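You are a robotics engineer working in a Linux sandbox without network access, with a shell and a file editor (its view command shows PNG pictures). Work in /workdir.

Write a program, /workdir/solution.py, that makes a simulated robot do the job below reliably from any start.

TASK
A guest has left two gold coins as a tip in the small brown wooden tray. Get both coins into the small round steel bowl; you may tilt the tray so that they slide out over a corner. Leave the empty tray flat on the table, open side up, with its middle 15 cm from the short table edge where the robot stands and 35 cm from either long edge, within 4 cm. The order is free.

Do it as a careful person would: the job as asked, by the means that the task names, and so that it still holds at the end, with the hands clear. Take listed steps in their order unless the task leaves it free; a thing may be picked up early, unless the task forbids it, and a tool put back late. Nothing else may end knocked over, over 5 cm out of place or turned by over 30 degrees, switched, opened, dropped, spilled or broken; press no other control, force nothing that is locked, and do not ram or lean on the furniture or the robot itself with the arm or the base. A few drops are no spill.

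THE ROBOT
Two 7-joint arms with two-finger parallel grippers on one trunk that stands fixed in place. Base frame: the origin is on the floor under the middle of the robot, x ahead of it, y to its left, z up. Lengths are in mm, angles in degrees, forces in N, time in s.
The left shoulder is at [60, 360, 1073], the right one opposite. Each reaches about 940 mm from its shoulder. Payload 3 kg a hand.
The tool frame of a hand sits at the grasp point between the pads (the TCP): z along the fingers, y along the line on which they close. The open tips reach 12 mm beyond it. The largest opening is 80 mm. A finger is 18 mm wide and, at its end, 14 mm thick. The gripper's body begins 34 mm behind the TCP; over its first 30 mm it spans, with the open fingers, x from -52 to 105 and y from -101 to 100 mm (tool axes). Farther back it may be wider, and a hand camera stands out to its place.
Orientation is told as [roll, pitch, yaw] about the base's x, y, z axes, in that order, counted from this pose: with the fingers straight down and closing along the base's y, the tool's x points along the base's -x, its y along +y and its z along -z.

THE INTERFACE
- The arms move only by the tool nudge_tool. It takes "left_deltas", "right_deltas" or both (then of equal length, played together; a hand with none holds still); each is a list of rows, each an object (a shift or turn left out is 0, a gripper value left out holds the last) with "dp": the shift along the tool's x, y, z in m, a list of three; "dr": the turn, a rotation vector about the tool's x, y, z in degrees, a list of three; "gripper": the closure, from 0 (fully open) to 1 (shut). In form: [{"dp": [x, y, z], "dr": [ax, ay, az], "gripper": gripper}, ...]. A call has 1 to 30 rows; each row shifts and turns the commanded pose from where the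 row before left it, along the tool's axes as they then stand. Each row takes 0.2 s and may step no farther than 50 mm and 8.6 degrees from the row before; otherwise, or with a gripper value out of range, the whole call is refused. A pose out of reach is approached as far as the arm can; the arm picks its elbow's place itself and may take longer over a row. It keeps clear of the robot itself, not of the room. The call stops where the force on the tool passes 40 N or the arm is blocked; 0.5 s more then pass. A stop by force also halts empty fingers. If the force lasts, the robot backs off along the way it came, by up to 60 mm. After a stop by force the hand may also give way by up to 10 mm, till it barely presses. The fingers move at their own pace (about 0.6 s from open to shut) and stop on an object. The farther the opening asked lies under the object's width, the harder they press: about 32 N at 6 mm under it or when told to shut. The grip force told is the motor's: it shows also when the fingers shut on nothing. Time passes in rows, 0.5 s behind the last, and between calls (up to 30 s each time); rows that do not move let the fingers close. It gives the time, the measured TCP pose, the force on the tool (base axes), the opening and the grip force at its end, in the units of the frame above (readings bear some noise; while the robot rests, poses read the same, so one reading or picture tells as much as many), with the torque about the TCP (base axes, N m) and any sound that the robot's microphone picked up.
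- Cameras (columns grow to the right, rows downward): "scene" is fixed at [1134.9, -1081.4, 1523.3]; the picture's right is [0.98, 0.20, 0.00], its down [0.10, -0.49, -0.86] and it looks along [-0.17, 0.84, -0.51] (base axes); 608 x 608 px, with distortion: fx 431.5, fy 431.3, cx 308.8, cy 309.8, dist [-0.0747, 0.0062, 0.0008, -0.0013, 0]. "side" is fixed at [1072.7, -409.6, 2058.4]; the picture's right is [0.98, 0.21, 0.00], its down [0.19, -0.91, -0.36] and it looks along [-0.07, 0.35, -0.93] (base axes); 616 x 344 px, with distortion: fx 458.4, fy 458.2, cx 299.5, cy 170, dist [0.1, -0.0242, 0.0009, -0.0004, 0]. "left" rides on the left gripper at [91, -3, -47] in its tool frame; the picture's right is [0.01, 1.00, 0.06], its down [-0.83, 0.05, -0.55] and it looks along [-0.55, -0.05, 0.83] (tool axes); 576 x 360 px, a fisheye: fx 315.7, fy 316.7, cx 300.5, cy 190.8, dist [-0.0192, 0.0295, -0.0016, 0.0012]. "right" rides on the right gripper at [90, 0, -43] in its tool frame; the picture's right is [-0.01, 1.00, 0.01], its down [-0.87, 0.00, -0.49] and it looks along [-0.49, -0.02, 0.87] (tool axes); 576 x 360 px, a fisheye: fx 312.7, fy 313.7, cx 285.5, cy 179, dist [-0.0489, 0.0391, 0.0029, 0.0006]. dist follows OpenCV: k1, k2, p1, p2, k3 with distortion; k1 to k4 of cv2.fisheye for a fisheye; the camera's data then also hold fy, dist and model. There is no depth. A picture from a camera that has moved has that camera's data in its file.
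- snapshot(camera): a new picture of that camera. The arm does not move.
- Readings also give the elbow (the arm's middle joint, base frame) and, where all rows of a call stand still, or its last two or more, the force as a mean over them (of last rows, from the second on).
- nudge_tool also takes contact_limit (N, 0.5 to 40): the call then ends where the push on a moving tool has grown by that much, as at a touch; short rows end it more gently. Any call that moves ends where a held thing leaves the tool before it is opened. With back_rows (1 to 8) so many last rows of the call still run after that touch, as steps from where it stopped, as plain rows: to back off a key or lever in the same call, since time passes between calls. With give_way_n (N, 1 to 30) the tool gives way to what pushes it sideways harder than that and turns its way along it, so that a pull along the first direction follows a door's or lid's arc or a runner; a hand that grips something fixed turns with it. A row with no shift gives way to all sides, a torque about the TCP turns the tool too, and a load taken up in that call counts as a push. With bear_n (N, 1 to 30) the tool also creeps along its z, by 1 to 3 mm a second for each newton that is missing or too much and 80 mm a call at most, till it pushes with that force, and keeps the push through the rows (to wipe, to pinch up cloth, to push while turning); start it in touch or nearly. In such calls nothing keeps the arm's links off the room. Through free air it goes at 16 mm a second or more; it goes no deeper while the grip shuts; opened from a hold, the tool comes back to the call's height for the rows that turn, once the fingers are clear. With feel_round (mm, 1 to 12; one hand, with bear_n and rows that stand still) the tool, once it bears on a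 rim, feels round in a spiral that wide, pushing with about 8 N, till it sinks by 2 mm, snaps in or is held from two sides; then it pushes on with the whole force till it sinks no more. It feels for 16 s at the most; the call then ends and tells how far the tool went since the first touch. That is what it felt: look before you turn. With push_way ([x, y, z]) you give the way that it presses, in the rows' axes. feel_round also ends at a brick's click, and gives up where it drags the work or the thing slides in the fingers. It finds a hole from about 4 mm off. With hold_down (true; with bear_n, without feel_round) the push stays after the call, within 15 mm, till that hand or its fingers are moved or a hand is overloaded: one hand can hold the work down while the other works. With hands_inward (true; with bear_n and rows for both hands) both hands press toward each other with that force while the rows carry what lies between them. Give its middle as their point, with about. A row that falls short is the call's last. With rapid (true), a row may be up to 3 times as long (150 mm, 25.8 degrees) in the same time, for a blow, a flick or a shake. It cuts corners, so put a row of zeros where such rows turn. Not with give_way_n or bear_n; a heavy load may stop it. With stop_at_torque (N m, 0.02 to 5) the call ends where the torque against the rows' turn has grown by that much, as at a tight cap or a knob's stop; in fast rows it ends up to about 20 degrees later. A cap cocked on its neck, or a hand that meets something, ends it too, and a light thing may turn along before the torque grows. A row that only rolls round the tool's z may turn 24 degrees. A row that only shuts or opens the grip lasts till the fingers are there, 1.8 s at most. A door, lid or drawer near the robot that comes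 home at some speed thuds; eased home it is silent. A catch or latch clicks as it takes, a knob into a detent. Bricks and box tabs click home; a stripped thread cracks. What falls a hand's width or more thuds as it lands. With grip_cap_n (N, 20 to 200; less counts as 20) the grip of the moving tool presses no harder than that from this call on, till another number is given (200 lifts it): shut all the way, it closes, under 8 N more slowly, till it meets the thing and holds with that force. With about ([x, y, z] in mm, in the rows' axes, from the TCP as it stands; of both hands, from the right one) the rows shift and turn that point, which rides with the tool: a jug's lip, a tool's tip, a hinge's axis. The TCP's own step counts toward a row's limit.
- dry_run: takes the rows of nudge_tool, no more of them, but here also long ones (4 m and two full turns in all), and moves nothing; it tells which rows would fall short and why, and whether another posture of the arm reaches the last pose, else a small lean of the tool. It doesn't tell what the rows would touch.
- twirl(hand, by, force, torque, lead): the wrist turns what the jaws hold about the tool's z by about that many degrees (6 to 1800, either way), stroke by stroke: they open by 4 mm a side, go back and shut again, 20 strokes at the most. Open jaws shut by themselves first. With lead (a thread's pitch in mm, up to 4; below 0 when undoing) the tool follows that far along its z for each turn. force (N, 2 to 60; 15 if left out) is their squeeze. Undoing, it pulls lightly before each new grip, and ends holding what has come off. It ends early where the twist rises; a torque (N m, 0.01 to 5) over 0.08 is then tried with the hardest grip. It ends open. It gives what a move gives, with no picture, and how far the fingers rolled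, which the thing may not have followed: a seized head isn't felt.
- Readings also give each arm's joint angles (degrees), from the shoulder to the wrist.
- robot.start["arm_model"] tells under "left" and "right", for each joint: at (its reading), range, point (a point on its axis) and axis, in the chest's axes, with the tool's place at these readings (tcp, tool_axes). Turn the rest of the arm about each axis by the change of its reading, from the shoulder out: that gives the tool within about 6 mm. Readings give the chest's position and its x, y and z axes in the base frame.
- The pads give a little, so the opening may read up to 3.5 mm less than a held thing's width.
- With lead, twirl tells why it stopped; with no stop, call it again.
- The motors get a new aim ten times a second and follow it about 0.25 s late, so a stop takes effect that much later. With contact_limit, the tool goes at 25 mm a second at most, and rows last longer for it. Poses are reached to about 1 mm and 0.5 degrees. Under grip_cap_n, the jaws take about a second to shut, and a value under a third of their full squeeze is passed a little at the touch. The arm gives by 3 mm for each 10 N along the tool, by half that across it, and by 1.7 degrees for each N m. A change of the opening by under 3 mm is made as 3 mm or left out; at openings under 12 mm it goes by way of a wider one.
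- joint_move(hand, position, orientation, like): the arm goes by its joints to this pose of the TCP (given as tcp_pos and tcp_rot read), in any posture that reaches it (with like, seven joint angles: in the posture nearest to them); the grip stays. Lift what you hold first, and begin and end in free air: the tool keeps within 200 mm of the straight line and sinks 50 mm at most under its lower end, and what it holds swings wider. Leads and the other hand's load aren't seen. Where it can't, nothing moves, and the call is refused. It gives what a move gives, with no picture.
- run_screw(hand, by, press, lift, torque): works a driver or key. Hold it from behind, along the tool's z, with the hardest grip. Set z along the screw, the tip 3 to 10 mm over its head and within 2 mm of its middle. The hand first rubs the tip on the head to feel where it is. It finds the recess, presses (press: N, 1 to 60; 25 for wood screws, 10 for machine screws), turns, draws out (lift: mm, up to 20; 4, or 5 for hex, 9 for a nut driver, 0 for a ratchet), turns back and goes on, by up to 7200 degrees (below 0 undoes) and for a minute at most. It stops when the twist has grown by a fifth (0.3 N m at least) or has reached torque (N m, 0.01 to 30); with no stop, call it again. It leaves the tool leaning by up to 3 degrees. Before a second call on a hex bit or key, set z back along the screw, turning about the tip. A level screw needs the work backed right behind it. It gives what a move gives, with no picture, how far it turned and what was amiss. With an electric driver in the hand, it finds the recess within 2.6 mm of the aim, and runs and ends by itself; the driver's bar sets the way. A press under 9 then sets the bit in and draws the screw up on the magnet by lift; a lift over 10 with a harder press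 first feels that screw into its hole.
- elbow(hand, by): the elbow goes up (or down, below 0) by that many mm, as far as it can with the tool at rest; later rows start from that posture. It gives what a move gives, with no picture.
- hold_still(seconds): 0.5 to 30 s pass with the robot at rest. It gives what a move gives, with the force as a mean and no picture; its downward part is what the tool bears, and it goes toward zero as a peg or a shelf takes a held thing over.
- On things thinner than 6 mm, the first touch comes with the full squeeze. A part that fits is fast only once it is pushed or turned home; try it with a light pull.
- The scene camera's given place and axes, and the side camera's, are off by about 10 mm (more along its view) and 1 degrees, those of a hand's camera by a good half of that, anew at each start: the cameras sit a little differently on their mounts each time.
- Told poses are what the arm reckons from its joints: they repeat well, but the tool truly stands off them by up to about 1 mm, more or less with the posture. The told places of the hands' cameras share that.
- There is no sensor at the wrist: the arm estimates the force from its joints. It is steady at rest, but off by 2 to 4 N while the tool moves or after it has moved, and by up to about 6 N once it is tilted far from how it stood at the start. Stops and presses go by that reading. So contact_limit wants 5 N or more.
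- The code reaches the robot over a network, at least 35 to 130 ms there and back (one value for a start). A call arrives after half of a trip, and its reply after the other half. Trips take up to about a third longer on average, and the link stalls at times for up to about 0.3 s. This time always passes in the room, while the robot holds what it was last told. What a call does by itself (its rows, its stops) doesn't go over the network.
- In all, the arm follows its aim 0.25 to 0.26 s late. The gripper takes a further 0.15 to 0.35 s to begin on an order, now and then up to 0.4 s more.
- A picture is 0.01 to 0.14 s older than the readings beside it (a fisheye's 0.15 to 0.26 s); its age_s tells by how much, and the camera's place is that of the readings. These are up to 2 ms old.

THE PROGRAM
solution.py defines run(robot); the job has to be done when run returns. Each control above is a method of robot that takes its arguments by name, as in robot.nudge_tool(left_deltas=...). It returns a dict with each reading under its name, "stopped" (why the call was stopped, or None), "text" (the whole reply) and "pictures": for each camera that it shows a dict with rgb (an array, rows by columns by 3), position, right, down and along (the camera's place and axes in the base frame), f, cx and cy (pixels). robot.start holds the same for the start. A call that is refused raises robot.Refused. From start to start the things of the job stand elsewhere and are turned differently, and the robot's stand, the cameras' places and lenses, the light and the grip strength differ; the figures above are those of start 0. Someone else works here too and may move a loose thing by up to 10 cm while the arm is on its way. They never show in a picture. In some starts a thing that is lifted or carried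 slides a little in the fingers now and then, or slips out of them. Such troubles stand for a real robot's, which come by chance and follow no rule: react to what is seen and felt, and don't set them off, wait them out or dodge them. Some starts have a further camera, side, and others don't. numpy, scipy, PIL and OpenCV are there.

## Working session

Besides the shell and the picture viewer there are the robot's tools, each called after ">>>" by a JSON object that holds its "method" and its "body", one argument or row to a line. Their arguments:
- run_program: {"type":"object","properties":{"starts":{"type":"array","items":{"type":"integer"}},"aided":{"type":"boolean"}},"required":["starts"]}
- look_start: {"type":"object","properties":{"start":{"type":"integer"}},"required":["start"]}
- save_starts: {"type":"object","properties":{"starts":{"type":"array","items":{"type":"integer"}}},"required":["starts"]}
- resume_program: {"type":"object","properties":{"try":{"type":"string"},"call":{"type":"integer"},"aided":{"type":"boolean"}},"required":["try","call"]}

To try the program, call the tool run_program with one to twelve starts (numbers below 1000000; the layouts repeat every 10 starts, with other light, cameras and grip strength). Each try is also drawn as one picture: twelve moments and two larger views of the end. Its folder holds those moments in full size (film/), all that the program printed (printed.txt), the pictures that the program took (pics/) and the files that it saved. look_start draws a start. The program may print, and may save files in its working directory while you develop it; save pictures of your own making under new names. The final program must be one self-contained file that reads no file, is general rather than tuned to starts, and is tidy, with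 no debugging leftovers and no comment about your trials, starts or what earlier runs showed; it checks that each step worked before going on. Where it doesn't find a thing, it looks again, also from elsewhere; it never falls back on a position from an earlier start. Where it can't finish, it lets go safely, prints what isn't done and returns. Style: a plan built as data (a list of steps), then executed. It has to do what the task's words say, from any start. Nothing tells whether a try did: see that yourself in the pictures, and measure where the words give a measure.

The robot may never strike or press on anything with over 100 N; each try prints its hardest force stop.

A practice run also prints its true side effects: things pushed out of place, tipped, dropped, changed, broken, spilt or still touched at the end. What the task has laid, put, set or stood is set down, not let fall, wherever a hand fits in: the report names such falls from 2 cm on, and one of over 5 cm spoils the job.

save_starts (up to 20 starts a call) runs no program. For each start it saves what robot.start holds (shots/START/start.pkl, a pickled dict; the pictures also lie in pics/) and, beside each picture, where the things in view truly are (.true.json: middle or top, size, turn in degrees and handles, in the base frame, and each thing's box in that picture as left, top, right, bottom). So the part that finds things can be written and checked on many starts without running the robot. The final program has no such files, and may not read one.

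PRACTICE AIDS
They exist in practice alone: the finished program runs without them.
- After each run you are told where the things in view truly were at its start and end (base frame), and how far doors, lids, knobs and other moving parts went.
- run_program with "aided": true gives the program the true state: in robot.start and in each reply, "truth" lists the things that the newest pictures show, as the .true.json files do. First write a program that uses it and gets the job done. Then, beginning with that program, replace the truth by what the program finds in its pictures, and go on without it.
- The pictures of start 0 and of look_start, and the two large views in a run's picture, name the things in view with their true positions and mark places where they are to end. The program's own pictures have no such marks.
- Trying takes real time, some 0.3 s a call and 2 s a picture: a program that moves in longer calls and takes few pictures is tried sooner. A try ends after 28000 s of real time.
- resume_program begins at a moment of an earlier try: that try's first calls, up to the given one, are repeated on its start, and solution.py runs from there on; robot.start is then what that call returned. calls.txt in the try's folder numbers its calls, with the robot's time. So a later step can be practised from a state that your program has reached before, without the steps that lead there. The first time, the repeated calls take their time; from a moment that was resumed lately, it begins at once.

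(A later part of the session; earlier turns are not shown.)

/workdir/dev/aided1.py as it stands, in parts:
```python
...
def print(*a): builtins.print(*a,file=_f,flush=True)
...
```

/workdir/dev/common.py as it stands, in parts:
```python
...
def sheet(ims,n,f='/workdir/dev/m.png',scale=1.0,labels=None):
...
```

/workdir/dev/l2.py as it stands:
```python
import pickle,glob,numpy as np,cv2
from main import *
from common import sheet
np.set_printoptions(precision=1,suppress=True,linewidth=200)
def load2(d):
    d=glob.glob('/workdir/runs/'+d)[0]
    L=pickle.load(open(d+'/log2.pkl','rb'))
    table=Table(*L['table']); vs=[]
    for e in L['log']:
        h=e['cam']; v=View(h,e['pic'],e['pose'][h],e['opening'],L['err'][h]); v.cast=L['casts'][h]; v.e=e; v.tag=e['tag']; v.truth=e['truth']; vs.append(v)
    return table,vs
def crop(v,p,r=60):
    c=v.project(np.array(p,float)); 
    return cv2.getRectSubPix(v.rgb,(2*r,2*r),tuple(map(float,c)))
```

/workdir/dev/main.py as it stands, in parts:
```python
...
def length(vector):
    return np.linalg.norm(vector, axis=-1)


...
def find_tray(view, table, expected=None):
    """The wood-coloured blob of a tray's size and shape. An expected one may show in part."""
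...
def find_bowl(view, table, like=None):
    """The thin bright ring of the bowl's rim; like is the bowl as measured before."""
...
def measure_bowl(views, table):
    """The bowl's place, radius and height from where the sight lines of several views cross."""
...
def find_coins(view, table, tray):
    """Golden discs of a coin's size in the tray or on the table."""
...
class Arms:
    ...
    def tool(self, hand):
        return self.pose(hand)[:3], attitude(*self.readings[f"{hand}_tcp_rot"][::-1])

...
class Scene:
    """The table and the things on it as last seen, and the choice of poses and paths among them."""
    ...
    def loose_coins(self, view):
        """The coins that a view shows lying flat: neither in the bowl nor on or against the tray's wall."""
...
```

>>> {"method": "run_program", "body": {
  "starts": [20,21,22,23,24,25,26,27,28,29],
  "aided": true
}}

```text
start 20: the program ran to its end; ended at 189 s after 127 calls; force stops 0; side effects: none; picture: runs/008_start20/film.png
truly, at the start (base frame, mm): coin middle [698.0, -236.0, 754.0], turned -5.0 degrees; small steel bowl middle [666.0, 103.0, 767.0], turned 5.0 degrees; coin middle [751.0, -240.0, 754.0], turned -5.0 degrees; bill tray middle [725.0, -238.0, 760.0], turned -5.0 degrees; first aisle table top [1069.0, -75.0, 749.0], turned -5.0 degrees; nozzle cap middle [867.0, -107.0, 936.0], turned 33.0 degrees; jar cap middle [936.0, 6.0, 822.0], turned 67.0 degrees; ketchup bottle middle [867.0, -107.0, 829.0], turned 33.0 degrees; chilli flakes jar middle [936.0, 6.0, 780.0], turned 67.0 degrees
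truly, at the end (base frame, mm): coin middle [667.0, 105.0, 755.0], turned -102.0 degrees; small steel bowl middle [667.0, 106.0, 767.0], turned 5.0 degrees; coin middle [668.0, 105.0, 754.0], turned 1.0 degrees; bill tray middle [620.0, -40.0, 760.0], turned -4.0 degrees; first aisle table top [1069.0, -75.0, 749.0], turned -5.0 degrees
put the first coin into the bowl: rim -0 -> tray d 54 bowl d 49 z 3 tilt 180
put the second coin into the bowl: rim -2 -> tray d 102 bowl d 3 z 7 tilt 0
put the second coin into the bowl: the coin doesn't show where it was
put the second coin into the bowl: rim 9 -> tray d 55 bowl d 52 z 3 tilt 180
Done: both coins are in the bowl, and the tray lies at its place.
goal [618.8 -39.9] z 747.1 cpu 17 pics 37

start 21: the program ran to its end; ended at 147 s after 106 calls; force stops 0; side effects: none; picture: runs/008_start21/film.png
truly, at the start (base frame, mm): coin middle [686.0, -220.0, 753.0], turned -5.0 degrees; small steel bowl middle [770.0, 4.0, 767.0], turned 13.0 degrees; coin middle [734.0, -224.0, 753.0], turned -5.0 degrees; bill tray middle [710.0, -222.0, 759.0], turned -5.0 degrees; first aisle table top [1054.0, -59.0, 748.0], turned -5.0 degrees; nozzle cap middle [870.0, -27.0, 935.0], turned -11.0 degrees; ketchup bottle middle [870.0, -27.0, 828.0], turned -11.0 degrees
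truly, at the end (base frame, mm): coin middle [771.0, 6.0, 753.0], turned -162.0 degrees; small steel bowl middle [769.0, 5.0, 767.0], turned 13.0 degrees; coin middle [768.0, 6.0, 755.0], turned -166.0 degrees; bill tray middle [606.0, -21.0, 759.0], turned -4.0 degrees; first aisle table top [1054.0, -59.0, 748.0], turned -5.0 degrees
put the first coin into the bowl: rim 8 -> tray d 23 bowl d 73 z 1 tilt 180
put the second coin into the bowl: wall 8 -> tray d 32 bowl d 68 z 1 tilt 180
Done: both coins are in the bowl, and the tray lies at its place.
goal [606.1 -22.1] z 748.3 cpu 16 pics 34

start 22: the program ran to its end; ended at 509 s after 312 calls; force stops 0; side effects: katori was pushed out of place; picture: runs/008_start22/film.png
truly, at the start (base frame, mm): coin middle [718.0, -101.0, 747.0], turned 4.0 degrees; small steel bowl middle [793.0, 219.0, 760.0], turned -64.0 degrees; coin middle [769.0, -98.0, 747.0], turned 4.0 degrees; bill tray middle [743.0, -100.0, 753.0], turned 4.0 degrees; first aisle table top [1061.0, 111.0, 741.0], turned 4.0 degrees; nozzle cap middle [866.0, 45.0, 928.0], turned -14.0 degrees; ketchup bottle middle [866.0, 45.0, 821.0], turned -14.0 degrees; jar cap middle [977.0, 201.0, 815.0], turned 29.0 degrees
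truly, at the end (base frame, mm): coin middle [872.0, 254.0, 748.0], turned -176.0 degrees; small steel bowl middle [872.0, 255.0, 760.0], turned -100.0 degrees; coin middle [869.0, 255.0, 746.0], turned 118.0 degrees; bill tray middle [612.0, 82.0, 753.0], turned 69.0 degrees; first aisle table top [1061.0, 111.0, 741.0], turned 4.0 degrees
put the first coin into the bowl: wall -6 -> tray d -20 bowl d 181 z 6 tilt 180
put the first coin into the bowl: the coin had to be dragged into the open first
put the first coin into the bowl: wall -8 -> tray d -22 bowl d 183 z 6 tilt 0
put the first coin into the bowl: the coin had to be dragged into the open first
put the first coin into the bowl: stopped in row 4 (left hand): the held thing left the tool; the commanded pose is now the measured one
put the first coin into the bowl: wall -4 -> tray d -20 bowl d 176 z 8 tilt 180
put the first coin into the bowl: the fingertips didn't touch where they should
put the first coin into the bowl: the fingertips didn't touch where they should
put the first coin into the bowl: the fingertips didn't touch where they should
   tilt_tray [-0.1  1. ]
put the first coin into the bowl: the bowl doesn't show where it was
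put the first coin into the bowl: the fingertips didn't touch where they should
put the first coin into the bowl: the fingertips didn't touch where they should
put the first coin into the bowl: the coin slipped out
put the first coin into the bowl: the fingertips didn't touch where they should
put the second coin into the bowl: the fingertips didn't touch where they should
put the second coin into the bowl: the fingertips didn't touch where they should
   shift_bowl [663.4  17. ]
put the second coin into the bowl: stopped in row 5 (left hand): the held thing left the tool; the commanded pose is now the measured one
put the second coin into the bowl: the coin doesn't show where it was
put the second coin into the bowl: the fingertips didn't touch where they should
see that no coin is left outside: the coin had to be dragged into the open first
see that no coin is left outside: a coin was still outside the bowl
Not done: put the first coin into the bowl (the fingertips didn't touch where they should).
goal [611.4  82. ] z 741.0 cpu 36 pics 84

start 23: the program ran to its end; ended at 218 s after 156 calls; force stops 0; side effects: none; picture: runs/008_start23/film.png
truly, at the start (base frame, mm): coin middle [671.0, -124.0, 756.0], turned -2.0 degrees; small steel bowl middle [774.0, 136.0, 769.0], turned 163.0 degrees; coin middle [725.0, -126.0, 756.0], turned -2.0 degrees; bill tray middle [698.0, -125.0, 762.0], turned -2.0 degrees; first aisle table top [1034.0, 54.0, 751.0], turned -2.0 degrees; nozzle cap middle [850.0, 24.0, 938.0], turned -63.0 degrees
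truly, at the end (base frame, mm): coin middle [774.0, 137.0, 758.0], turned -7.0 degrees; small steel bowl middle [774.0, 138.0, 769.0], turned 162.0 degrees; coin middle [774.0, 138.0, 756.0], turned 3.0 degrees; bill tray middle [586.0, 67.0, 762.0], turned -2.0 degrees; first aisle table top [1034.0, 54.0, 751.0], turned -2.0 degrees
put the first coin into the bowl: wall -5 -> tray d -6 bowl d 128 z 25 tilt 0
   tilt_tray [ 1. -0.]
put the second coin into the bowl: the coin had to be dragged into the open first
Done: both coins are in the bowl, and the tray lies at its place.
goal [585.5  69.1] z 750.2 cpu 24 pics 53

start 24: the program ran to its end; ended at 240 s after 167 calls; force stops 0; side effects: none; picture: runs/008_start24/film.png
truly, at the start (base frame, mm): coin middle [684.0, -218.0, 743.0], turned -5.0 degrees; small steel bowl middle [775.0, 75.0, 757.0], turned 67.0 degrees; coin middle [732.0, -222.0, 743.0], turned -5.0 degrees; bill tray middle [708.0, -220.0, 749.0], turned -5.0 degrees; first aisle table top [1053.0, -61.0, 738.0], turned -5.0 degrees; nozzle cap middle [884.0, 6.0, 925.0], turned -54.0 degrees; ketchup bottle middle [884.0, 6.0, 818.0], turned -54.0 degrees
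truly, at the end (base frame, mm): coin middle [772.0, -19.0, 746.0], turned -149.0 degrees; small steel bowl middle [770.0, -18.0, 757.0], turned 69.0 degrees; coin middle [771.0, -19.0, 744.0], turned 25.0 degrees; bill tray middle [606.0, -19.0, 749.0], turned -5.0 degrees; first aisle table top [1053.0, -61.0, 738.0], turned -5.0 degrees
put the first coin into the bowl: wall -14 -> tray d -18 bowl d 164 z 5 tilt 0
put the first coin into the bowl: the coin doesn't show where it was
put the first coin into the bowl: wall 9 -> tray d 29 bowl d 107 z 2 tilt 180
put the first coin into the bowl: the bowl doesn't show where it was
put the first coin into the bowl: wall 5 -> tray d 15 bowl d 88 z 2 tilt 0
put the second coin into the bowl: the coin doesn't show where it was
Done: both coins are in the bowl, and the tray lies at its place.
goal [605.2 -20.5] z 737.6 cpu 26 pics 54

start 25: the program ran to its end; ended at 1101 s after 821 calls; force stops 0; side effects: none; picture: runs/008_start25/film.png
truly, at the start (base frame, mm): coin middle [676.0, -76.0, 755.0], turned 5.0 degrees; small steel bowl middle [719.0, 72.0, 769.0], turned -12.0 degrees; coin middle [725.0, -72.0, 755.0], turned 5.0 degrees; bill tray middle [701.0, -74.0, 761.0], turned 5.0 degrees; first aisle table top [1012.0, 145.0, 750.0], turned 5.0 degrees; nozzle cap middle [813.0, 174.0, 937.0], turned 10.0 degrees; ketchup bottle middle [813.0, 174.0, 830.0], turned 10.0 degrees; jar cap middle [896.0, 196.0, 824.0], turned 89.0 degrees; jar cap middle [896.0, 33.0, 824.0], turned 154.0 degrees; chilli flakes jar middle [896.0, 196.0, 781.0], turned 89.0 degrees; oregano jar middle [896.0, 33.0, 781.0], turned 154.0 degrees
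truly, at the end (base frame, mm): coin middle [747.0, 66.0, 755.0], turned -35.0 degrees; small steel bowl middle [759.0, 70.0, 769.0], turned -14.0 degrees; coin middle [751.0, 65.0, 757.0], turned 77.0 degrees; bill tray middle [565.0, 103.0, 761.0], turned 5.0 degrees; first aisle table top [1012.0, 145.0, 750.0], turned 5.0 degrees; nozzle cap middle [813.0, 174.0, 937.0], turned 10.0 degrees
put the first coin into the bowl: rim 6 -> tray d 24 bowl d 64 z 1 tilt 180
put the first coin into the bowl: wall 3 -> tray d 24 bowl d 64 z 1 tilt 180
put the first coin into the bowl: rim 4 -> tray d 30 bowl d 58 z 1 tilt 0
put the first coin into the bowl: rim -4 -> tray d 50 bowl d 37 z 38 tilt 0
put the first coin into the bowl: the coin doesn't show where it was
   shift_bowl [662.1  73.9]
   tilt_tray [1.  0.1]
   tilt_tray [ 0.1 -1. ]
   tilt_tray [1.  0.1]
   shift_bowl [656.8  79.1]
   tilt_tray [1.  0.1]
   tilt_tray [ 0.1 -1. ]
put the second coin into the bowl: the arm fell short of its pose
put the second coin into the bowl: the arm fell short of its pose
put the second coin into the bowl: the arm fell short of its pose
put the second coin into the bowl: the arm fell short of its pose
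put the second coin into the bowl: the arm fell short of its pose
put the second coin into the bowl: the arm fell short of its pose
put the second coin into the bowl: the arm fell short of its pose
put the second coin into the bowl: the arm fell short of its pose
put the second coin into the bowl: the arm fell short of its pose
put the second coin into the bowl: the arm fell short of its pose
put the second coin into the bowl: the arm fell short of its pose
put the second coin into the bowl: the arm fell short of its pose
put the second coin into the bowl: the arm fell short of its pose
put the second coin into the bowl: the arm fell short of its pose
Not done: put the second coin into the bowl (the arm fell short of its pose).
goal [565.  103.5] z 749.8 cpu 178 pics 340

start 26: the program ran to its end; ended at 152 s after 101 calls; force stops 0; side effects: none; picture: runs/008_start26/film.png
truly, at the start (base frame, mm): coin middle [640.0, -208.0, 747.0], turned -4.0 degrees; small steel bowl middle [787.0, 61.0, 760.0], turned -103.0 degrees; coin middle [693.0, -211.0, 747.0], turned -4.0 degrees; bill tray middle [666.0, -209.0, 754.0], turned -4.0 degrees; first aisle table top [1008.0, -43.0, 742.0], turned -4.0 degrees; nozzle cap middle [830.0, -49.0, 929.0], turned 7.0 degrees; ketchup bottle middle [830.0, -49.0, 822.0], turned 7.0 degrees; jar cap middle [902.0, 40.0, 816.0], turned 101.0 degrees
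truly, at the end (base frame, mm): coin middle [785.0, 59.0, 749.0], turned -159.0 degrees; small steel bowl middle [786.0, 59.0, 760.0], turned -104.0 degrees; coin middle [785.0, 58.0, 747.0], turned -10.0 degrees; bill tray middle [561.0, -12.0, 754.0], turned -4.0 degrees; first aisle table top [1008.0, -43.0, 742.0], turned -4.0 degrees
put the second coin into the bowl: rim 4 -> tray d 112 bowl d 46 z 2 tilt 180
put the second coin into the bowl: the coin had to be dragged into the open first
Done: both coins are in the bowl, and the tray lies at its place.
goal [560.6 -13.4] z 741.1 cpu 15 pics 32

start 27: the program ran to its end; ended at 174 s after 119 calls; force stops 0; side effects: none; picture: runs/008_start27/film.png
truly, at the start (base frame, mm): coin middle [722.0, -105.0, 751.0], turned 2.0 degrees; small steel bowl middle [662.0, 209.0, 765.0], turned -20.0 degrees; coin middle [772.0, -103.0, 751.0], turned 2.0 degrees; bill tray middle [747.0, -104.0, 757.0], turned 2.0 degrees; nozzle cap middle [860.0, 135.0, 933.0], turned -31.0 degrees; ketchup bottle middle [860.0, 135.0, 826.0], turned -31.0 degrees; jar cap middle [971.0, 181.0, 820.0], turned 95.0 degrees
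truly, at the end (base frame, mm): coin middle [665.0, 208.0, 751.0], turned -119.0 degrees; small steel bowl middle [665.0, 210.0, 765.0], turned -16.0 degrees; coin middle [657.0, 212.0, 753.0], turned 104.0 degrees; bill tray middle [621.0, 82.0, 757.0], turned 2.0 degrees; first aisle table top [1070.0, 98.0, 746.0], turned 2.0 degrees
put the first coin into the bowl: wall -11 -> tray d -24 bowl d 106 z 4 tilt 180
put the first coin into the bowl: wall 3 -> tray d -24 bowl d 106 z 4 tilt 180
put the first coin into the bowl: rim 6 -> tray d 51 bowl d 48 z -0 tilt 0
Done: both coins are in the bowl, and the tray lies at its place.
goal [620.8  81.7] z 747.4 cpu 17 pics 35

start 28: the program ran to its end; ended at 177 s after 119 calls; force stops 0; side effects: none; picture: runs/008_start28/film.png
truly, at the start (base frame, mm): coin middle [695.0, -124.0, 756.0], turned 1.0 degrees; small steel bowl middle [771.0, 88.0, 769.0], turned 125.0 degrees; coin middle [749.0, -123.0, 756.0], turned 1.0 degrees; bill tray middle [722.0, -123.0, 762.0], turned 1.0 degrees; first aisle table top [1049.0, 71.0, 750.0], turned 1.0 degrees; nozzle cap middle [886.0, 22.0, 937.0], turned -13.0 degrees; ketchup bottle middle [886.0, 22.0, 830.0], turned -13.0 degrees
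truly, at the end (base frame, mm): coin middle [775.0, 88.0, 755.0], turned 145.0 degrees; small steel bowl middle [775.0, 87.0, 769.0], turned 129.0 degrees; coin middle [778.0, 87.0, 757.0], turned -68.0 degrees; bill tray middle [602.0, 68.0, 762.0], turned 0.0 degrees; first aisle table top [1049.0, 71.0, 750.0], turned 1.0 degrees
put the first coin into the bowl: wall 6 -> tray d 53 bowl d 49 z 1 tilt 180
put the first coin into the bowl: wall -5 -> tray d -21 bowl d 123 z 6 tilt 180
put the first coin into the bowl: wall -8 -> tray d -31 bowl d 131 z 6 tilt 0
Done: both coins are in the bowl, and the tray lies at its place.
goal [599.1  65.3] z 750.4 cpu 16 pics 35

start 29: the program ran to its end; ended at 191 s after 129 calls; force stops 0; side effects: none; picture: runs/008_start29/film.png
truly, at the start (base frame, mm): coin middle [714.0, -122.0, 746.0], turned 0.0 degrees; small steel bowl middle [800.0, -12.0, 759.0], turned 108.0 degrees; coin middle [765.0, -122.0, 746.0], turned 0.0 degrees; bill tray middle [739.0, -122.0, 752.0], turned 0.0 degrees; nozzle cap middle [907.0, 40.0, 928.0], turned -28.0 degrees
truly, at the end (base frame, mm): coin middle [804.0, -15.0, 746.0], turned 116.0 degrees; small steel bowl middle [802.0, -14.0, 759.0], turned 105.0 degrees; coin middle [802.0, -15.0, 748.0], turned 15.0 degrees; bill tray middle [619.0, 69.0, 752.0], turned 0.0 degrees; first aisle table top [1069.0, 68.0, 741.0], turned 0.0 degrees
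put the first coin into the bowl: rim 8 -> tray d 75 bowl d 49 z 2 tilt 180
put the first coin into the bowl: rim 4 -> tray d 20 bowl d 105 z 2 tilt 0
put the first coin into the bowl: the coin doesn't show where it was
put the first coin into the bowl: rim 4 -> tray d 68 bowl d 61 z 2 tilt 180
Done: both coins are in the bowl, and the tray lies at its place.
goal [619.7  68.7] z 739.8 cpu 19 pics 40
```

```bash
cd /workdir/runs; grep -v -E "^   see|look/travel|rise/go" 008_start22/trace.txt | sed -e 's/stopped in row.*force on the tool.*/TOUCH/' -e 's/move_coin\/transfer\///' | cut -c1-150 | sed -n '62,215p'
```

```text
77 transfer/drag_coin/travel/park/go l 126.0 [470.0, 371.6, 1082.3] [-10.2, -35.3] Fz 0.8 w 79.7 
78 drag_coin/travel/go r 129.9 [648.4, 108.9, 802.9] [-0.1, 89.8] Fz 1.0 w 0.0 
79 drag_coin/touch_down/lower r 132.7 [649.9, 110.1, 763.5] [-0.1, 90.3] Fz 0.3 w 0.0 
80 drag_coin/touch_down/lower r 135.1 [650.0, 109.8, 759.5] [0.0, 90.0] Fz 0.8 w 0.0 TOUCH
81 drag_coin/touch_down r 135.9 [650.0, 109.9, 759.5] [0.0, 90.0] Fz 1.9 w 0.0 
82 drag_coin r 139.8 [630.3, 77.4, 759.5] [0.0, 90.0] Fz 2.6 w 0.0 
      > coin [629.0, 78.0, 746.0] 2.0 0
87 take_coin/travel/go l 150.8 [629.9, 78.2, 803.2] [-0.1, -44.8] Fz 1.0 w 36.3 
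89 take_coin/touch_down/lower l 154.1 [629.1, 78.2, 762.3] [-0.3, -45.1] Fz 0.2 w 36.3 
90 take_coin/touch_down/lower l 156.5 [629.1, 78.6, 757.7] [-0.2, -45.1] Fz 0.5 w 36.3 TOUCH
91 take_coin/touch_down l 157.2 [629.1, 78.6, 757.7] [-0.2, -45.1] Fz 2.7 w 36.3 
92 take_coin/grip l 159.0 [629.4, 78.5, 757.8] [-0.2, -45.1] Fz 3.5 w 26.0 
93 take_coin/carry_coin/go l 160.6 [628.7, 78.7, 794.7] [0.1, -45.1] Fz -0.6 w 26.0 
      > coin [629.0, 79.0, 784.0] 1.0 0
94 faulty/carry_coin/go l 161.8 [666.0, 109.7, 795.9] [0.1, -37.1] Fz -0.9 w 0.0 stopped in row 4 (left hand): the held thing left the tool; the comma
      > coin [657.0, 104.0, 747.0] 7.0 0
98 take_coin/travel/go l 167.2 [585.9, 80.8, 803.3] [0.1, -29.9] Fz 0.6 w 36.6 
100 take_coin/touch_down/lower l 170.5 [587.3, 80.0, 761.2] [0.1, -29.9] Fz 0.4 w 36.6 
101 take_coin/touch_down/lower l 172.5 [587.2, 80.2, 757.8] [-0.2, -29.9] Fz 1.7 w 36.6 TOUCH
102 take_coin/touch_down l 173.3 [587.2, 80.1, 757.7] [-0.2, -29.9] Fz 4.3 w 36.6 
103 take_coin/grip l 174.9 [587.2, 79.8, 757.7] [-0.2, -29.9] Fz 3.9 w 26.4 
      > bill tray [613.0, 85.0, 753.0] 3.0 0
104 take_coin/carry_coin/go l 176.5 [586.0, 81.0, 794.7] [-0.2, -29.9] Fz 0.2 w 26.4 
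      > coin [585.0, 82.0, 784.0] 3.0 0
105 faulty/carry_coin/go l 178.3 [656.0, 126.6, 795.4] [0.0, -23.3] Fz -0.3 w 26.0 
      > coin [655.0, 127.0, 784.0] 18.0 0
106 faulty/grip l 179.9 [655.9, 126.5, 795.4] [0.0, -23.3] Fz -1.1 w 60.1 
      > coin [656.0, 108.0, 749.0] -12.0 180
107 faulty/go l 181.1 [680.0, 144.0, 794.2] [0.0, -21.1] Fz 1.2 w 60.1 
108 faulty/grip l 182.9 [679.9, 143.9, 794.2] [0.0, -21.1] Fz 1.1 w 0.0 
112 take_coin/travel/go l 189.2 [658.5, 107.0, 803.3] [0.2, -85.4] Fz -0.3 w 40.0 
114 take_coin/touch_down/lower l 192.0 [658.1, 105.7, 776.1] [0.0, -85.0] Fz 0.7 w 40.0 TOUCH
118 take_coin/travel/go l 200.3 [658.5, 106.5, 803.9] [0.2, -85.1] Fz -0.3 w 40.0 
120 take_coin/touch_down/lower l 203.2 [657.7, 106.2, 775.7] [0.0, -85.0] Fz 2.1 w 40.0 TOUCH
124 take_coin/travel/go l 211.6 [658.0, 106.6, 802.9] [-0.1, -85.2] Fz 0.5 w 40.0 
126 take_coin/touch_down/lower l 214.3 [657.7, 106.0, 775.9] [0.2, -85.1] Fz 1.2 w 40.0 TOUCH
130 wrap/tilt_tray/carry_tray/travel/go l 222.3 [548.3, 82.1, 802.7] [0.4, -86.9] Fz 0.6 w 21.7 
132 seek_coins/wrap/tilt_tray/carry_tray/lower l 225.4 [549.0, 80.9, 760.8] [-0.3, -86.8] Fz 1.4 w 21.7 
133 seek_coins/wrap/tilt_tray/carry_tray/grip l 227.0 [549.0, 80.9, 760.8] [-0.3, -86.8] Fz 1.4 w 3.7 
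134 seek_coins/wrap/tilt_tray/carry_tray/go l 228.6 [548.7, 81.5, 772.5] [0.2, -86.8] Fz -2.4 w 3.7 
      > coin [656.0, 109.0, 760.0] -12.0 179
      > coin [658.0, 106.0, 758.0] 6.0 1
      > bill tray [613.0, 85.0, 764.0] 3.0 1
136 seek_coins/wrap/tilt_tray/carry_tray/go l 230.1 [551.2, 36.3, 773.7] [-0.1, -86.7] Fz -1.0 w 3.7 
      > coin [658.0, 64.0, 761.0] -12.0 180
      > coin [660.0, 60.0, 759.0] 7.0 0
      > bill tray [615.0, 40.0, 765.0] 3.0 0
137 seek_coins/wrap/tilt_tray/carry_tray/go l 232.1 [552.5, 36.4, 794.2] [22.8, -87.0] Fz -1.5 w 3.7 
      > coin [663.0, 21.0, 771.0] -11.0 157
      > coin [664.0, 22.0, 769.0] 6.0 23
      > bill tray [616.0, 43.0, 786.0] 3.0 23
138 move_coin/seek_coins/wrap/tilt_tray/carry_tray l 233.6 [552.6, 36.4, 794.2] [22.7, -87.0] Fz -1.6 w 3.7 
139 seek_coins/wrap/tilt_tray/carry_tray/go l 235.6 [551.1, 36.4, 773.9] [0.1, -86.6] Fz -0.5 w 3.7 
      > coin [662.0, 15.0, 761.0] -12.0 180
      > coin [663.0, 15.0, 759.0] 7.0 0
      > bill tray [615.0, 40.0, 766.0] 3.0 0
140 tilt_tray/carry_tray/let_go/set_down/lower l 238.8 [551.1, 36.3, 761.0] [-0.1, -86.7] Fz 4.1 w 3.7 
      > coin [662.0, 14.0, 749.0] -12.0 180
      > coin [663.0, 15.0, 747.0] 7.0 0
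      > bill tray [615.0, 40.0, 753.0] 3.0 0
141 tilt_tray/carry_tray/let_go/set_down/grip l 240.4 [551.5, 35.9, 760.0] [0.3, -86.7] Fz 0.7 w 21.7 
149 take_coin/travel/go l 251.2 [663.4, 13.6, 802.6] [0.1, 4.8] Fz 0.3 w 37.8 
151 take_coin/touch_down/lower l 254.5 [664.5, 14.7, 762.2] [-0.1, 4.8] Fz 0.3 w 37.8 
152 take_coin/touch_down/lower l 257.0 [665.0, 14.7, 757.6] [0.1, 5.4] Fz 1.1 w 37.8 TOUCH
153 take_coin/touch_down l 257.8 [664.5, 14.9, 757.6] [0.0, 5.3] Fz 3.7 w 37.5 
154 take_coin/grip l 263.7 [664.6, 14.9, 757.7] [0.0, 5.3] Fz 3.5 w 30.7 
155 take_coin/carry_coin/go l 265.3 [664.0, 15.2, 794.8] [-0.1, 4.8] Fz -0.6 w 30.7 
      > coin [661.0, 17.0, 786.0] -11.0 180
      > coin [663.0, 17.0, 783.0] 9.0 0
      > bill tray [613.0, 41.0, 786.0] 5.0 4
156 transfer/faulty/drop_in_bowl/carry_coin/go l 268.9 [792.4, 219.0, 795.4] [0.0, -9.8] Fz -1.0 w 30.7 
      > coin [790.0, 222.0, 786.0] -25.0 180
      > coin [792.0, 221.0, 784.0] -5.0 0
      > small steel bowl [854.0, 243.0, 760.0] -100.0 0
      > bill tray [749.0, 257.0, 787.0] -10.0 4
158 let_go/put_in_tray/go l 270.1 [792.3, 218.9, 799.6] [-0.2, -9.8] Fz -0.6 w 30.7 
      > coin [790.0, 221.0, 790.0] -25.0 179
      > coin [792.0, 221.0, 788.0] -5.0 1
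      > bill tray [749.0, 257.0, 791.0] -10.0 3
159 let_go/put_in_tray/carry_coin/go l 273.5 [663.9, 15.1, 796.7] [0.2, 5.2] Fz -0.1 w 30.7 
      > coin [661.0, 17.0, 788.0] -9.0 179
      > coin [663.0, 17.0, 786.0] 11.0 1
      > bill tray [612.0, 41.0, 789.0] 6.0 3
160 let_go/put_in_tray/lower l 276.3 [665.0, 14.7, 760.7] [0.2, 5.2] Fz 0.4 w 30.4 
      > coin [662.0, 17.0, 752.0] -9.0 179
      > coin [664.0, 17.0, 750.0] 12.0 1
      > bill tray [614.0, 41.0, 754.0] 5.0 2
161 let_go/put_in_tray/grip l 277.8 [665.0, 14.8, 760.7] [0.2, 5.2] Fz 1.0 w 36.6 
      > coin [662.0, 17.0, 749.0] -10.0 180
      > coin [664.0, 17.0, 747.0] 12.0 0
165 take_coin/travel/go l 285.2 [663.9, 16.9, 802.1] [0.3, -85.1] Fz -0.5 w 37.8 
167 take_coin/touch_down/lower l 288.1 [663.1, 15.9, 775.9] [0.1, -85.1] Fz 0.9 w 37.8 TOUCH
171 take_coin/travel/go l 296.5 [663.6, 16.6, 803.2] [-0.1, -85.3] Fz 1.0 w 38.1 
173 take_coin/touch_down/lower l 299.4 [662.6, 16.9, 775.7] [0.1, -85.2] Fz -0.6 w 38.1 TOUCH
177 take_coin/travel/go l 307.7 [662.5, 16.2, 803.5] [0.0, -85.3] Fz 0.3 w 37.8 
179 take_coin/touch_down/lower l 311.0 [662.7, 16.0, 761.5] [-0.2, -84.7] Fz 0.3 w 37.8 
180 take_coin/touch_down/lower l 313.3 [663.5, 15.9, 757.6] [-0.2, -85.2] Fz 1.6 w 38.1 TOUCH
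181 take_coin/touch_down l 314.1 [663.5, 15.8, 757.6] [-0.2, -85.2] Fz 2.6 w 37.8 
182 take_coin/grip l 320.1 [662.6, 15.9, 757.9] [-0.2, -85.2] Fz 4.1 w 31.0 
      > coin [660.0, 17.0, 747.0] 13.0 0
      > bill tray [610.0, 41.0, 753.0] 5.0 0
183 take_coin/carry_coin/go l 321.7 [663.2, 16.7, 794.9] [0.0, -85.2] Fz -0.9 w 31.0 
      > coin [661.0, 18.0, 785.0] -10.0 178
      > coin [661.0, 18.0, 783.0] 13.0 2
      > bill tray [612.0, 42.0, 771.0] 5.0 16
184 transfer/faulty/drop_in_bowl/carry_coin/go l 325.4 [851.2, 243.3, 797.9] [-6.1, -9.8] Fz 0.0 w 0.0 
      > coin [759.0, 211.0, 747.0] 174.0 180
      > coin [785.0, 167.0, 747.0] 59.0 0
      > bill tray [767.0, 159.0, 753.0] 68.0 0
188 take_coin/travel/go l 330.1 [786.7, 164.8, 803.5] [-0.2, -15.0] Fz 0.8 w 37.5 
190 take_coin/touch_down/lower l 333.8 [786.8, 165.9, 757.7] [0.3, -14.9] Fz 0.3 w 37.5 
191 take_coin/touch_down/lower l 335.3 [787.3, 166.8, 757.6] [0.2, -15.0] Fz 1.0 w 37.5 TOUCH
192 take_coin/touch_down/lower l 336.9 [787.0, 166.3, 757.5] [0.1, -15.0] Fz 2.0 w 37.5 TOUCH
196 take_coin/travel/go l 342.5 [787.8, 166.0, 803.0] [-0.1, -15.0] Fz 0.4 w 37.2 
198 take_coin/touch_down/lower l 346.2 [787.5, 167.7, 757.8] [-0.1, -14.9] Fz 1.2 w 37.2 
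199 take_coin/touch_down/lower l 347.7 [787.9, 167.6, 757.7] [0.1, -15.0] Fz 1.3 w 37.2 TOUCH
200 take_coin/touch_down/lower l 349.1 [787.9, 167.4, 757.6] [0.2, -15.0] Fz 1.7 w 37.2 TOUCH
204 take_coin/travel/go l 354.5 [761.9, 210.6, 803.2] [0.1, -10.0] Fz 0.3 w 37.2 
206 take_coin/touch_down/lower l 357.6 [763.0, 209.9, 776.1] [0.2, -9.9] Fz 1.1 w 37.2 TOUCH
210 seek_coins/wrap/shift_bowl/travel/go l 362.3 [807.3, 210.4, 803.1] [-0.2, 34.8] Fz 1.1 w 30.1 
211 move_coin/seek_coins/wrap/shift_bowl/lower l 364.3 [807.8, 210.6, 781.8] [-0.2, 34.7] Fz 1.5 w 30.1 
212 move_coin/seek_coins/wrap/shift_bowl/go l 366.5 [830.8, 227.4, 781.9] [0.1, 35.2] Fz 0.7 w 30.1 
      > small steel bowl [870.0, 254.0, 760.0] -102.0 0
213 move_coin/seek_coins/wrap/shift_bowl/go l 367.8 [824.4, 222.2, 782.1] [0.2, 34.8] Fz -0.1 w 30.1 
221 take_coin/travel/go l 378.0 [786.9, 167.5, 802.4] [0.3, -14.9] Fz 0.3 w 36.3 
223 take_coin/touch_down/lower l 381.4 [787.0, 167.6, 761.6] [-0.2, -14.8] Fz 1.8 w 36.3 
224 take_coin/touch_down/lower l 383.9 [787.0, 167.4, 757.8] [-0.2, -15.3] Fz 1.4 w 36.3 TOUCH
225 take_coin/touch_down l 384.7 [787.1, 167.3, 757.8] [-0.2, -15.4] Fz 2.9 w 36.3 
226 take_coin/grip l 386.2 [787.1, 167.1, 757.7] [-0.2, -15.4] Fz 3.1 w 26.0 
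227 take_coin/carry_coin/go l 387.8 [786.9, 167.4, 794.8] [0.2, -14.9] Fz -0.3 w 26.0 
      > coin [787.0, 167.0, 784.0] 60.0 0
228 transfer/faulty/drop_in_bowl/carry_coin/go l 389.4 [846.5, 232.4, 798.4] [-9.0, -7.4] Fz 1.1 w 0.0 stopped in row 5 (left hand): the held thing le
      > coin [829.0, 224.0, 742.0] 163.0 180
232 take_coin/travel/go l 394.3 [828.5, 223.9, 801.5] [0.2, 40.3] Fz -0.2 w 36.6 
236 take_coin/travel/go l 399.0 [828.3, 223.8, 802.7] [0.3, 40.0] Fz 1.1 w 36.6 
238 take_coin/touch_down/lower l 402.0 [828.8, 223.4, 775.9] [0.0, 39.9] Fz 1.5 w 36.6 TOUCH
242 take_coin/travel/go l 407.8 [829.1, 223.7, 802.0] [0.2, 40.1] Fz 2.6 w 36.9 
244 take_coin/touch_down/lower l 411.4 [831.2, 224.4, 758.2] [0.2, 40.0] Fz 0.8 w 36.9 
245 take_coin/touch_down/lower l 413.9 [829.9, 224.6, 753.5] [-0.1, 40.0] Fz 0.9 w 37.2 TOUCH
246 take_coin/touch_down l 414.7 [830.0, 224.5, 753.5] [-0.1, 40.0] Fz 2.6 w 37.2 
247 take_coin/grip l 416.3 [829.9, 224.7, 753.4] [-0.1, 40.0] Fz 3.0 w 26.4 
248 take_coin/carry_coin/go l 418.1 [829.8, 224.5, 795.6] [-0.1, 40.0] Fz 0.4 w 26.4 
      > coin [829.0, 223.0, 785.0] 163.0 180
249 transfer/faulty/drop_in_bowl/carry_coin/go l 420.1 [868.2, 255.1, 798.7] [-12.1, -4.9] Fz 0.8 w 26.4 
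      > coin [869.0, 255.0, 787.0] 118.0 168
251 faulty/drop_in_bowl/lower l 422.3 [868.8, 254.9, 773.3] [-12.1, -4.9] Fz 1.4 w 26.4 
      > coin [869.0, 255.0, 762.0] 118.0 168
252 faulty/drop_in_bowl/grip l 423.9 [868.8, 255.0, 773.2] [-12.1, -5.4] Fz 0.8 w 32.5 
      > coin [869.0, 255.0, 746.0] 118.0 180
253 faulty/drop_in_bowl/grip l 425.4 [868.8, 255.0, 773.2] [-12.1, -5.4] Fz 0.8 w 13.6 
261 leave_no_coin/transfer/drag_coin/travel/go l 434.0 [761.8, 203.6, 802.1] [-0.1, -9.9] Fz 0.3 w 0.0 
262 leave_no_coin/transfer/drag_coin/touch_down/lower l 436.8 [761.7, 204.0, 764.8] [-0.1, -9.9] Fz 0.9 w 0.0 
263 leave_no_coin/transfer/drag_coin/touch_down/lower l 439.2 [762.2, 204.0, 759.7] [-0.1, -9.9] Fz 1.5 w 0.0 TOUCH
264 leave_no_coin/transfer/drag_coin/touch_down l 439.9 [761.6, 204.3, 759.6] [-0.1, -9.9] Fz 3.2 w 0.0 
```

```bash
cd /workdir/runs; grep -v -E "^   see" 008_start25/trace.txt | cut -c1-170 | tail -42 | head -36; grep -E "^(81[0-4])" 008_start25/calls.txt | cut -c1-300
```

```text
755 nearby/look_for_coins/look/travel/go l 1014.0 [626.9, 62.7, 1032.3] [0.2, 5.1] Fz 1.1 w 79.9 
757 nearby/look_for_coins/look/travel/go l 1015.7 [620.1, 65.8, 1032.2] [-0.3, 5.1] Fz 0.3 w 79.9 
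759 nearby/look_for_coins/look/travel/go l 1018.3 [427.7, 176.9, 1032.4] [0.1, 5.1] Fz 0.8 w 79.9 
761 nearby/look_for_coins/look/travel/go l 1021.4 [676.5, 119.5, 981.6] [0.3, -54.6] Fz 2.1 w 79.9 
763 nearby/look_for_coins/look/travel/go l 1023.3 [688.5, 94.2, 922.0] [-0.1, -55.0] Fz 1.3 w 79.9 
765 nearby/look_for_coins/look/travel/go l 1026.2 [496.7, 206.3, 921.5] [-0.3, -55.0] Fz 2.4 w 79.9 
767 nearby/look_for_coins/look/travel/go l 1030.6 [697.9, 50.3, 920.6] [0.0, 55.6] Fz 1.1 w 79.9 
769 nearby/look_for_coins/look/travel/go l 1032.4 [690.8, 51.1, 922.3] [-0.1, 55.0] Fz 1.8 w 79.9 
771 nearby/look_for_coins/look/travel/go l 1035.1 [498.5, 163.5, 921.5] [0.1, 55.1] Fz 1.1 w 79.9 
773 nearby/look_for_coins/look/travel/go l 1038.0 [742.1, 87.7, 975.9] [9.9, 21.3] Fz 1.0 w 79.9 
774 nearby/look_for_coins/look/travel/go l 1038.8 [742.1, 88.4, 975.3] [9.8, 21.4] Fz 1.7 w 79.9 
775 nearby/look_for_coins/look/travel/go l 1040.2 [685.4, 68.7, 901.8] [-0.1, 5.3] Fz 0.0 w 79.9 
777 nearby/look_for_coins/look/travel/go l 1041.9 [680.3, 71.0, 902.1] [-0.1, 5.3] Fz -0.4 w 79.9 
779 nearby/look_for_coins/look/travel/go l 1044.7 [489.3, 183.2, 902.5] [-0.1, 4.9] Fz 0.6 w 79.9 
781 nearby/look_for_coins/look/travel/go l 1047.4 [627.3, 63.0, 1032.3] [0.3, 5.2] Fz 2.0 w 79.9 
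783 nearby/look_for_coins/look/travel/go l 1049.0 [620.5, 65.3, 1031.8] [0.1, 5.2] Fz 2.7 w 79.9 
785 nearby/look_for_coins/look/travel/go l 1051.7 [428.2, 177.2, 1030.6] [-0.4, 5.3] Fz -0.5 w 79.9 
787 nearby/look_for_coins/look/travel/go l 1054.7 [676.4, 118.2, 981.6] [0.2, -55.0] Fz 0.0 w 79.9 
789 nearby/look_for_coins/look/travel/go l 1056.6 [688.9, 94.9, 922.2] [0.2, -54.9] Fz -0.6 w 79.9 
791 nearby/look_for_coins/look/travel/go l 1059.3 [496.3, 205.3, 921.0] [-0.5, -54.9] Fz 0.9 w 79.9 
793 nearby/look_for_coins/look/travel/go l 1063.5 [697.3, 50.3, 920.6] [0.1, 55.4] Fz -0.3 w 79.9 
795 nearby/look_for_coins/look/travel/go l 1065.3 [690.1, 51.8, 921.8] [0.0, 55.3] Fz 1.3 w 79.9 
797 nearby/look_for_coins/look/travel/go l 1068.0 [498.6, 163.7, 921.6] [-0.2, 54.9] Fz 0.2 w 79.9 
799 nearby/look_for_coins/look/travel/go l 1071.1 [740.9, 88.8, 973.8] [9.8, 21.8] Fz 1.2 w 79.9 
800 nearby/look_for_coins/look/travel/go l 1071.9 [740.8, 88.8, 973.9] [9.7, 21.8] Fz 1.5 w 79.9 
801 leave_no_coin/look_for_coins/look/travel/go l 1073.2 [735.7, 60.0, 901.5] [0.0, 20.0] Fz 0.6 w 79.9 
803 leave_no_coin/look_for_coins/look/travel/go l 1076.1 [488.5, 183.0, 901.8] [0.2, 5.2] Fz 0.9 w 79.9 
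805 place_tray/inspect/look/travel/go l 1077.7 [487.8, 181.1, 902.5] [0.0, 5.2] Fz -0.3 w 79.9 
807 place_tray/carry_tray/travel/go l 1080.0 [509.3, 226.8, 811.3] [-0.3, 5.1] Fz -0.9 w 22.3 
809 place_tray/carry_tray/lower l 1083.2 [509.4, 226.1, 769.9] [0.2, 5.1] Fz 0.1 w 22.3 
810 place_tray/carry_tray/grip l 1084.8 [509.4, 226.2, 769.8] [0.2, 5.1] Fz 0.1 w 3.2 
811 place_tray/carry_tray/go l 1086.4 [508.7, 226.0, 781.6] [0.2, 5.1] Fz -0.7 w 3.2 
      > bill tray [513.0, 183.0, 773.0] 5.0 0
813 place_tray/carry_tray/go l 1088.4 [561.3, 145.3, 781.5] [-0.1, 5.1] Fz 1.1 w 3.2 
      > bill tray [565.0, 102.0, 773.0] 5.0 0
814 place_tray/carry_tray/let_go/set_down/lower l 1091.4 [561.5, 145.6, 769.9] [0.2, 5.1] Fz 3.3 w 3.2 
810 1084.8 s nudge_tool
811 1086.4 s nudge_tool
812 1086.5 s snapshot
813 1088.4 s nudge_tool
814 1091.4 s nudge_tool
```

```bash
cd /workdir/dev && python3 - <<'E'
from l2 import *
ims=[];lab=[]
for d in ('008_start20','008_start24','008_start25','008_start29'):
    t,vs=load2(d)
    sc=Scene(None,t,None,measure_bowl(vs[:10],t))
    for i,v in enumerate(vs[:70]):
        if 'take_coin' in v.tag:
            c=sc.loose_coins(v); near=[x for x in c if length(x.xy-v.tool[0][:2])<6]
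            if not near:
                print(d,i,v.tool[0],[(x[0].xy,round(x[0].radius,1),round(x[1],2),round(x[2],2)) for x in find_coins.info],[x['centre'] for x in v.truth['coin']])
                ims.append(v.rgb[60:,140:440]);lab.append(f'{d} {i}')
        elif 'look' in v.tag or i<10:
            sc.tray=find_tray(v,t) or sc.tray; sc.bowl=find_bowl(v,t,sc.bowl) or sc.bowl
sheet(ims,4,scale=1,labels=lab)
E
```

```text
008_start20 27 [621.3  20.7 809.5] [] [[622.0, 21.0, 750.0], [668.0, 105.0, 754.0]]
008_start20 29 [622.8  23.  809.3] [] [[622.0, 21.0, 750.0], [668.0, 105.0, 754.0]]
008_start24 21 [628.9   4.  799.3] [(array([630.7, -25. ]), np.float64(14.1), 0.85, np.float64(0.85)), (array([628.5,   4.3]), np.float64(14.1), 0.53, np.float64(0.56)), (array([637.5,  -9.4]), np.float64(14.7), 0.4, np.float64(0.26))] [[628.0, 4.0, 743.0], [630.0, -26.0, 743.0]]
008_start24 23 [628.2   4.5 798.2] [(array([630.7, -25.1]), np.float64(14.1), 0.86, np.float64(0.83)), (array([628.8,   0.7]), np.float64(11.5), 0.49, np.float64(0.29)), (array([643.9, -10.2]), np.float64(16.3), 0.39, np.float64(0.39))] [[628.0, 4.0, 743.0], [630.0, -26.0, 743.0]]
008_start24 40 [683.  -19.8 800.3] [(array([684.9, -18.6]), np.float64(14.0), 0.6, np.float64(0.62)), (array([698.1, -16.9]), np.float64(13.0), 0.44, np.float64(0.25)), (array([698., -25.]), np.float64(13.7), 0.38, np.float64(0.36))] [[683.0, -19.0, 740.0], [771.0, -19.0, 744.0]]
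008_start24 48 [683.4 -19.2 800. ] [(array([685.4, -18.3]), np.float64(13.7), 0.6, np.float64(0.58)), (array([697.7, -15.9]), np.float64(13.0), 0.42, np.float64(0.29)), (array([697.8, -24.6]), np.float64(13.7), 0.4, np.float64(0.28))] [[683.0, -19.0, 740.0], [771.0, -19.0, 744.0]]
008_start25 28 [674.  103.6 811.3] [(array([641.7,  84.8]), np.float64(12.4), 0.57, np.float64(0.33)), (array([640.3, 104.5]), np.float64(11.7), 0.53, np.float64(0.39)), (array([656.1,  89.7]), np.float64(14.6), 0.52, np.float64(0.29)), (array([647.5, 107.8]), np.float64(12.9), 0.43, np.float64(0.19)), (array([631. ,  79.6]), np.float64(14.4), 0.38, np.float64(0.19)), (array([653.4, 100.2]), np.float64(13.4), 0.37, np.float64(0.26)), (array([653.6,  82.6]), np.float64(11.2), 0.37, np.float64(0.33))] [[682.0, 73.0, 788.0], [679.0, 99.0, 751.0]]
008_start25 30 [674.  102.7 811.1] [(array([645.1,  89.3]), np.float64(12.7), 0.52, np.float64(0.29)), (array([644.8, 109.2]), np.float64(11.8), 0.51, np.float64(0.35)), (array([653.1,  96.7]), np.float64(21.1), 0.48, np.float64(0.6)), (array([620.9,  77.6]), np.float64(13.0), 0.44, np.float64(0.44)), (array([648.2, 110.6]), np.float64(11.7), 0.41, np.float64(0.29)), (array([649.4,  86. ]), np.float64(13.0), 0.4, np.float64(0.19)), (array([658.4, 102.9]), np.float64(13.6), 0.38, np.float64(0.28)), (array([641.4, 100.4]), np.float64(14.6), 0.36, np.float64(0.25))] [[682.0, 73.0, 788.0], [679.0, 99.0, 751.0]]
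008_start29 24 [702.2  19.7 801.4] [(array([645.2,  69.9]), np.float64(13.6), 1.0, np.float64(0.85)), (array([703.2,  19.7]), np.float64(13.4), 0.95, np.float64(0.78)), (array([714.4,  29.3]), np.float64(16.6), 0.36, np.float64(0.25))] [[702.0, 19.0, 742.0], [645.0, 69.0, 746.0]]
008_start29 26 [702.5  20.3 801.6] [(array([645.1,  69.8]), np.float64(13.5), 1.0, np.float64(0.86)), (array([702.8,  19.8]), np.float64(13.4), 0.96, np.float64(0.76)), (array([709.1,  31.7]), np.float64(12.5), 0.36, np.float64(0.18))] [[702.0, 19.0, 742.0], [645.0, 69.0, 746.0]]
```

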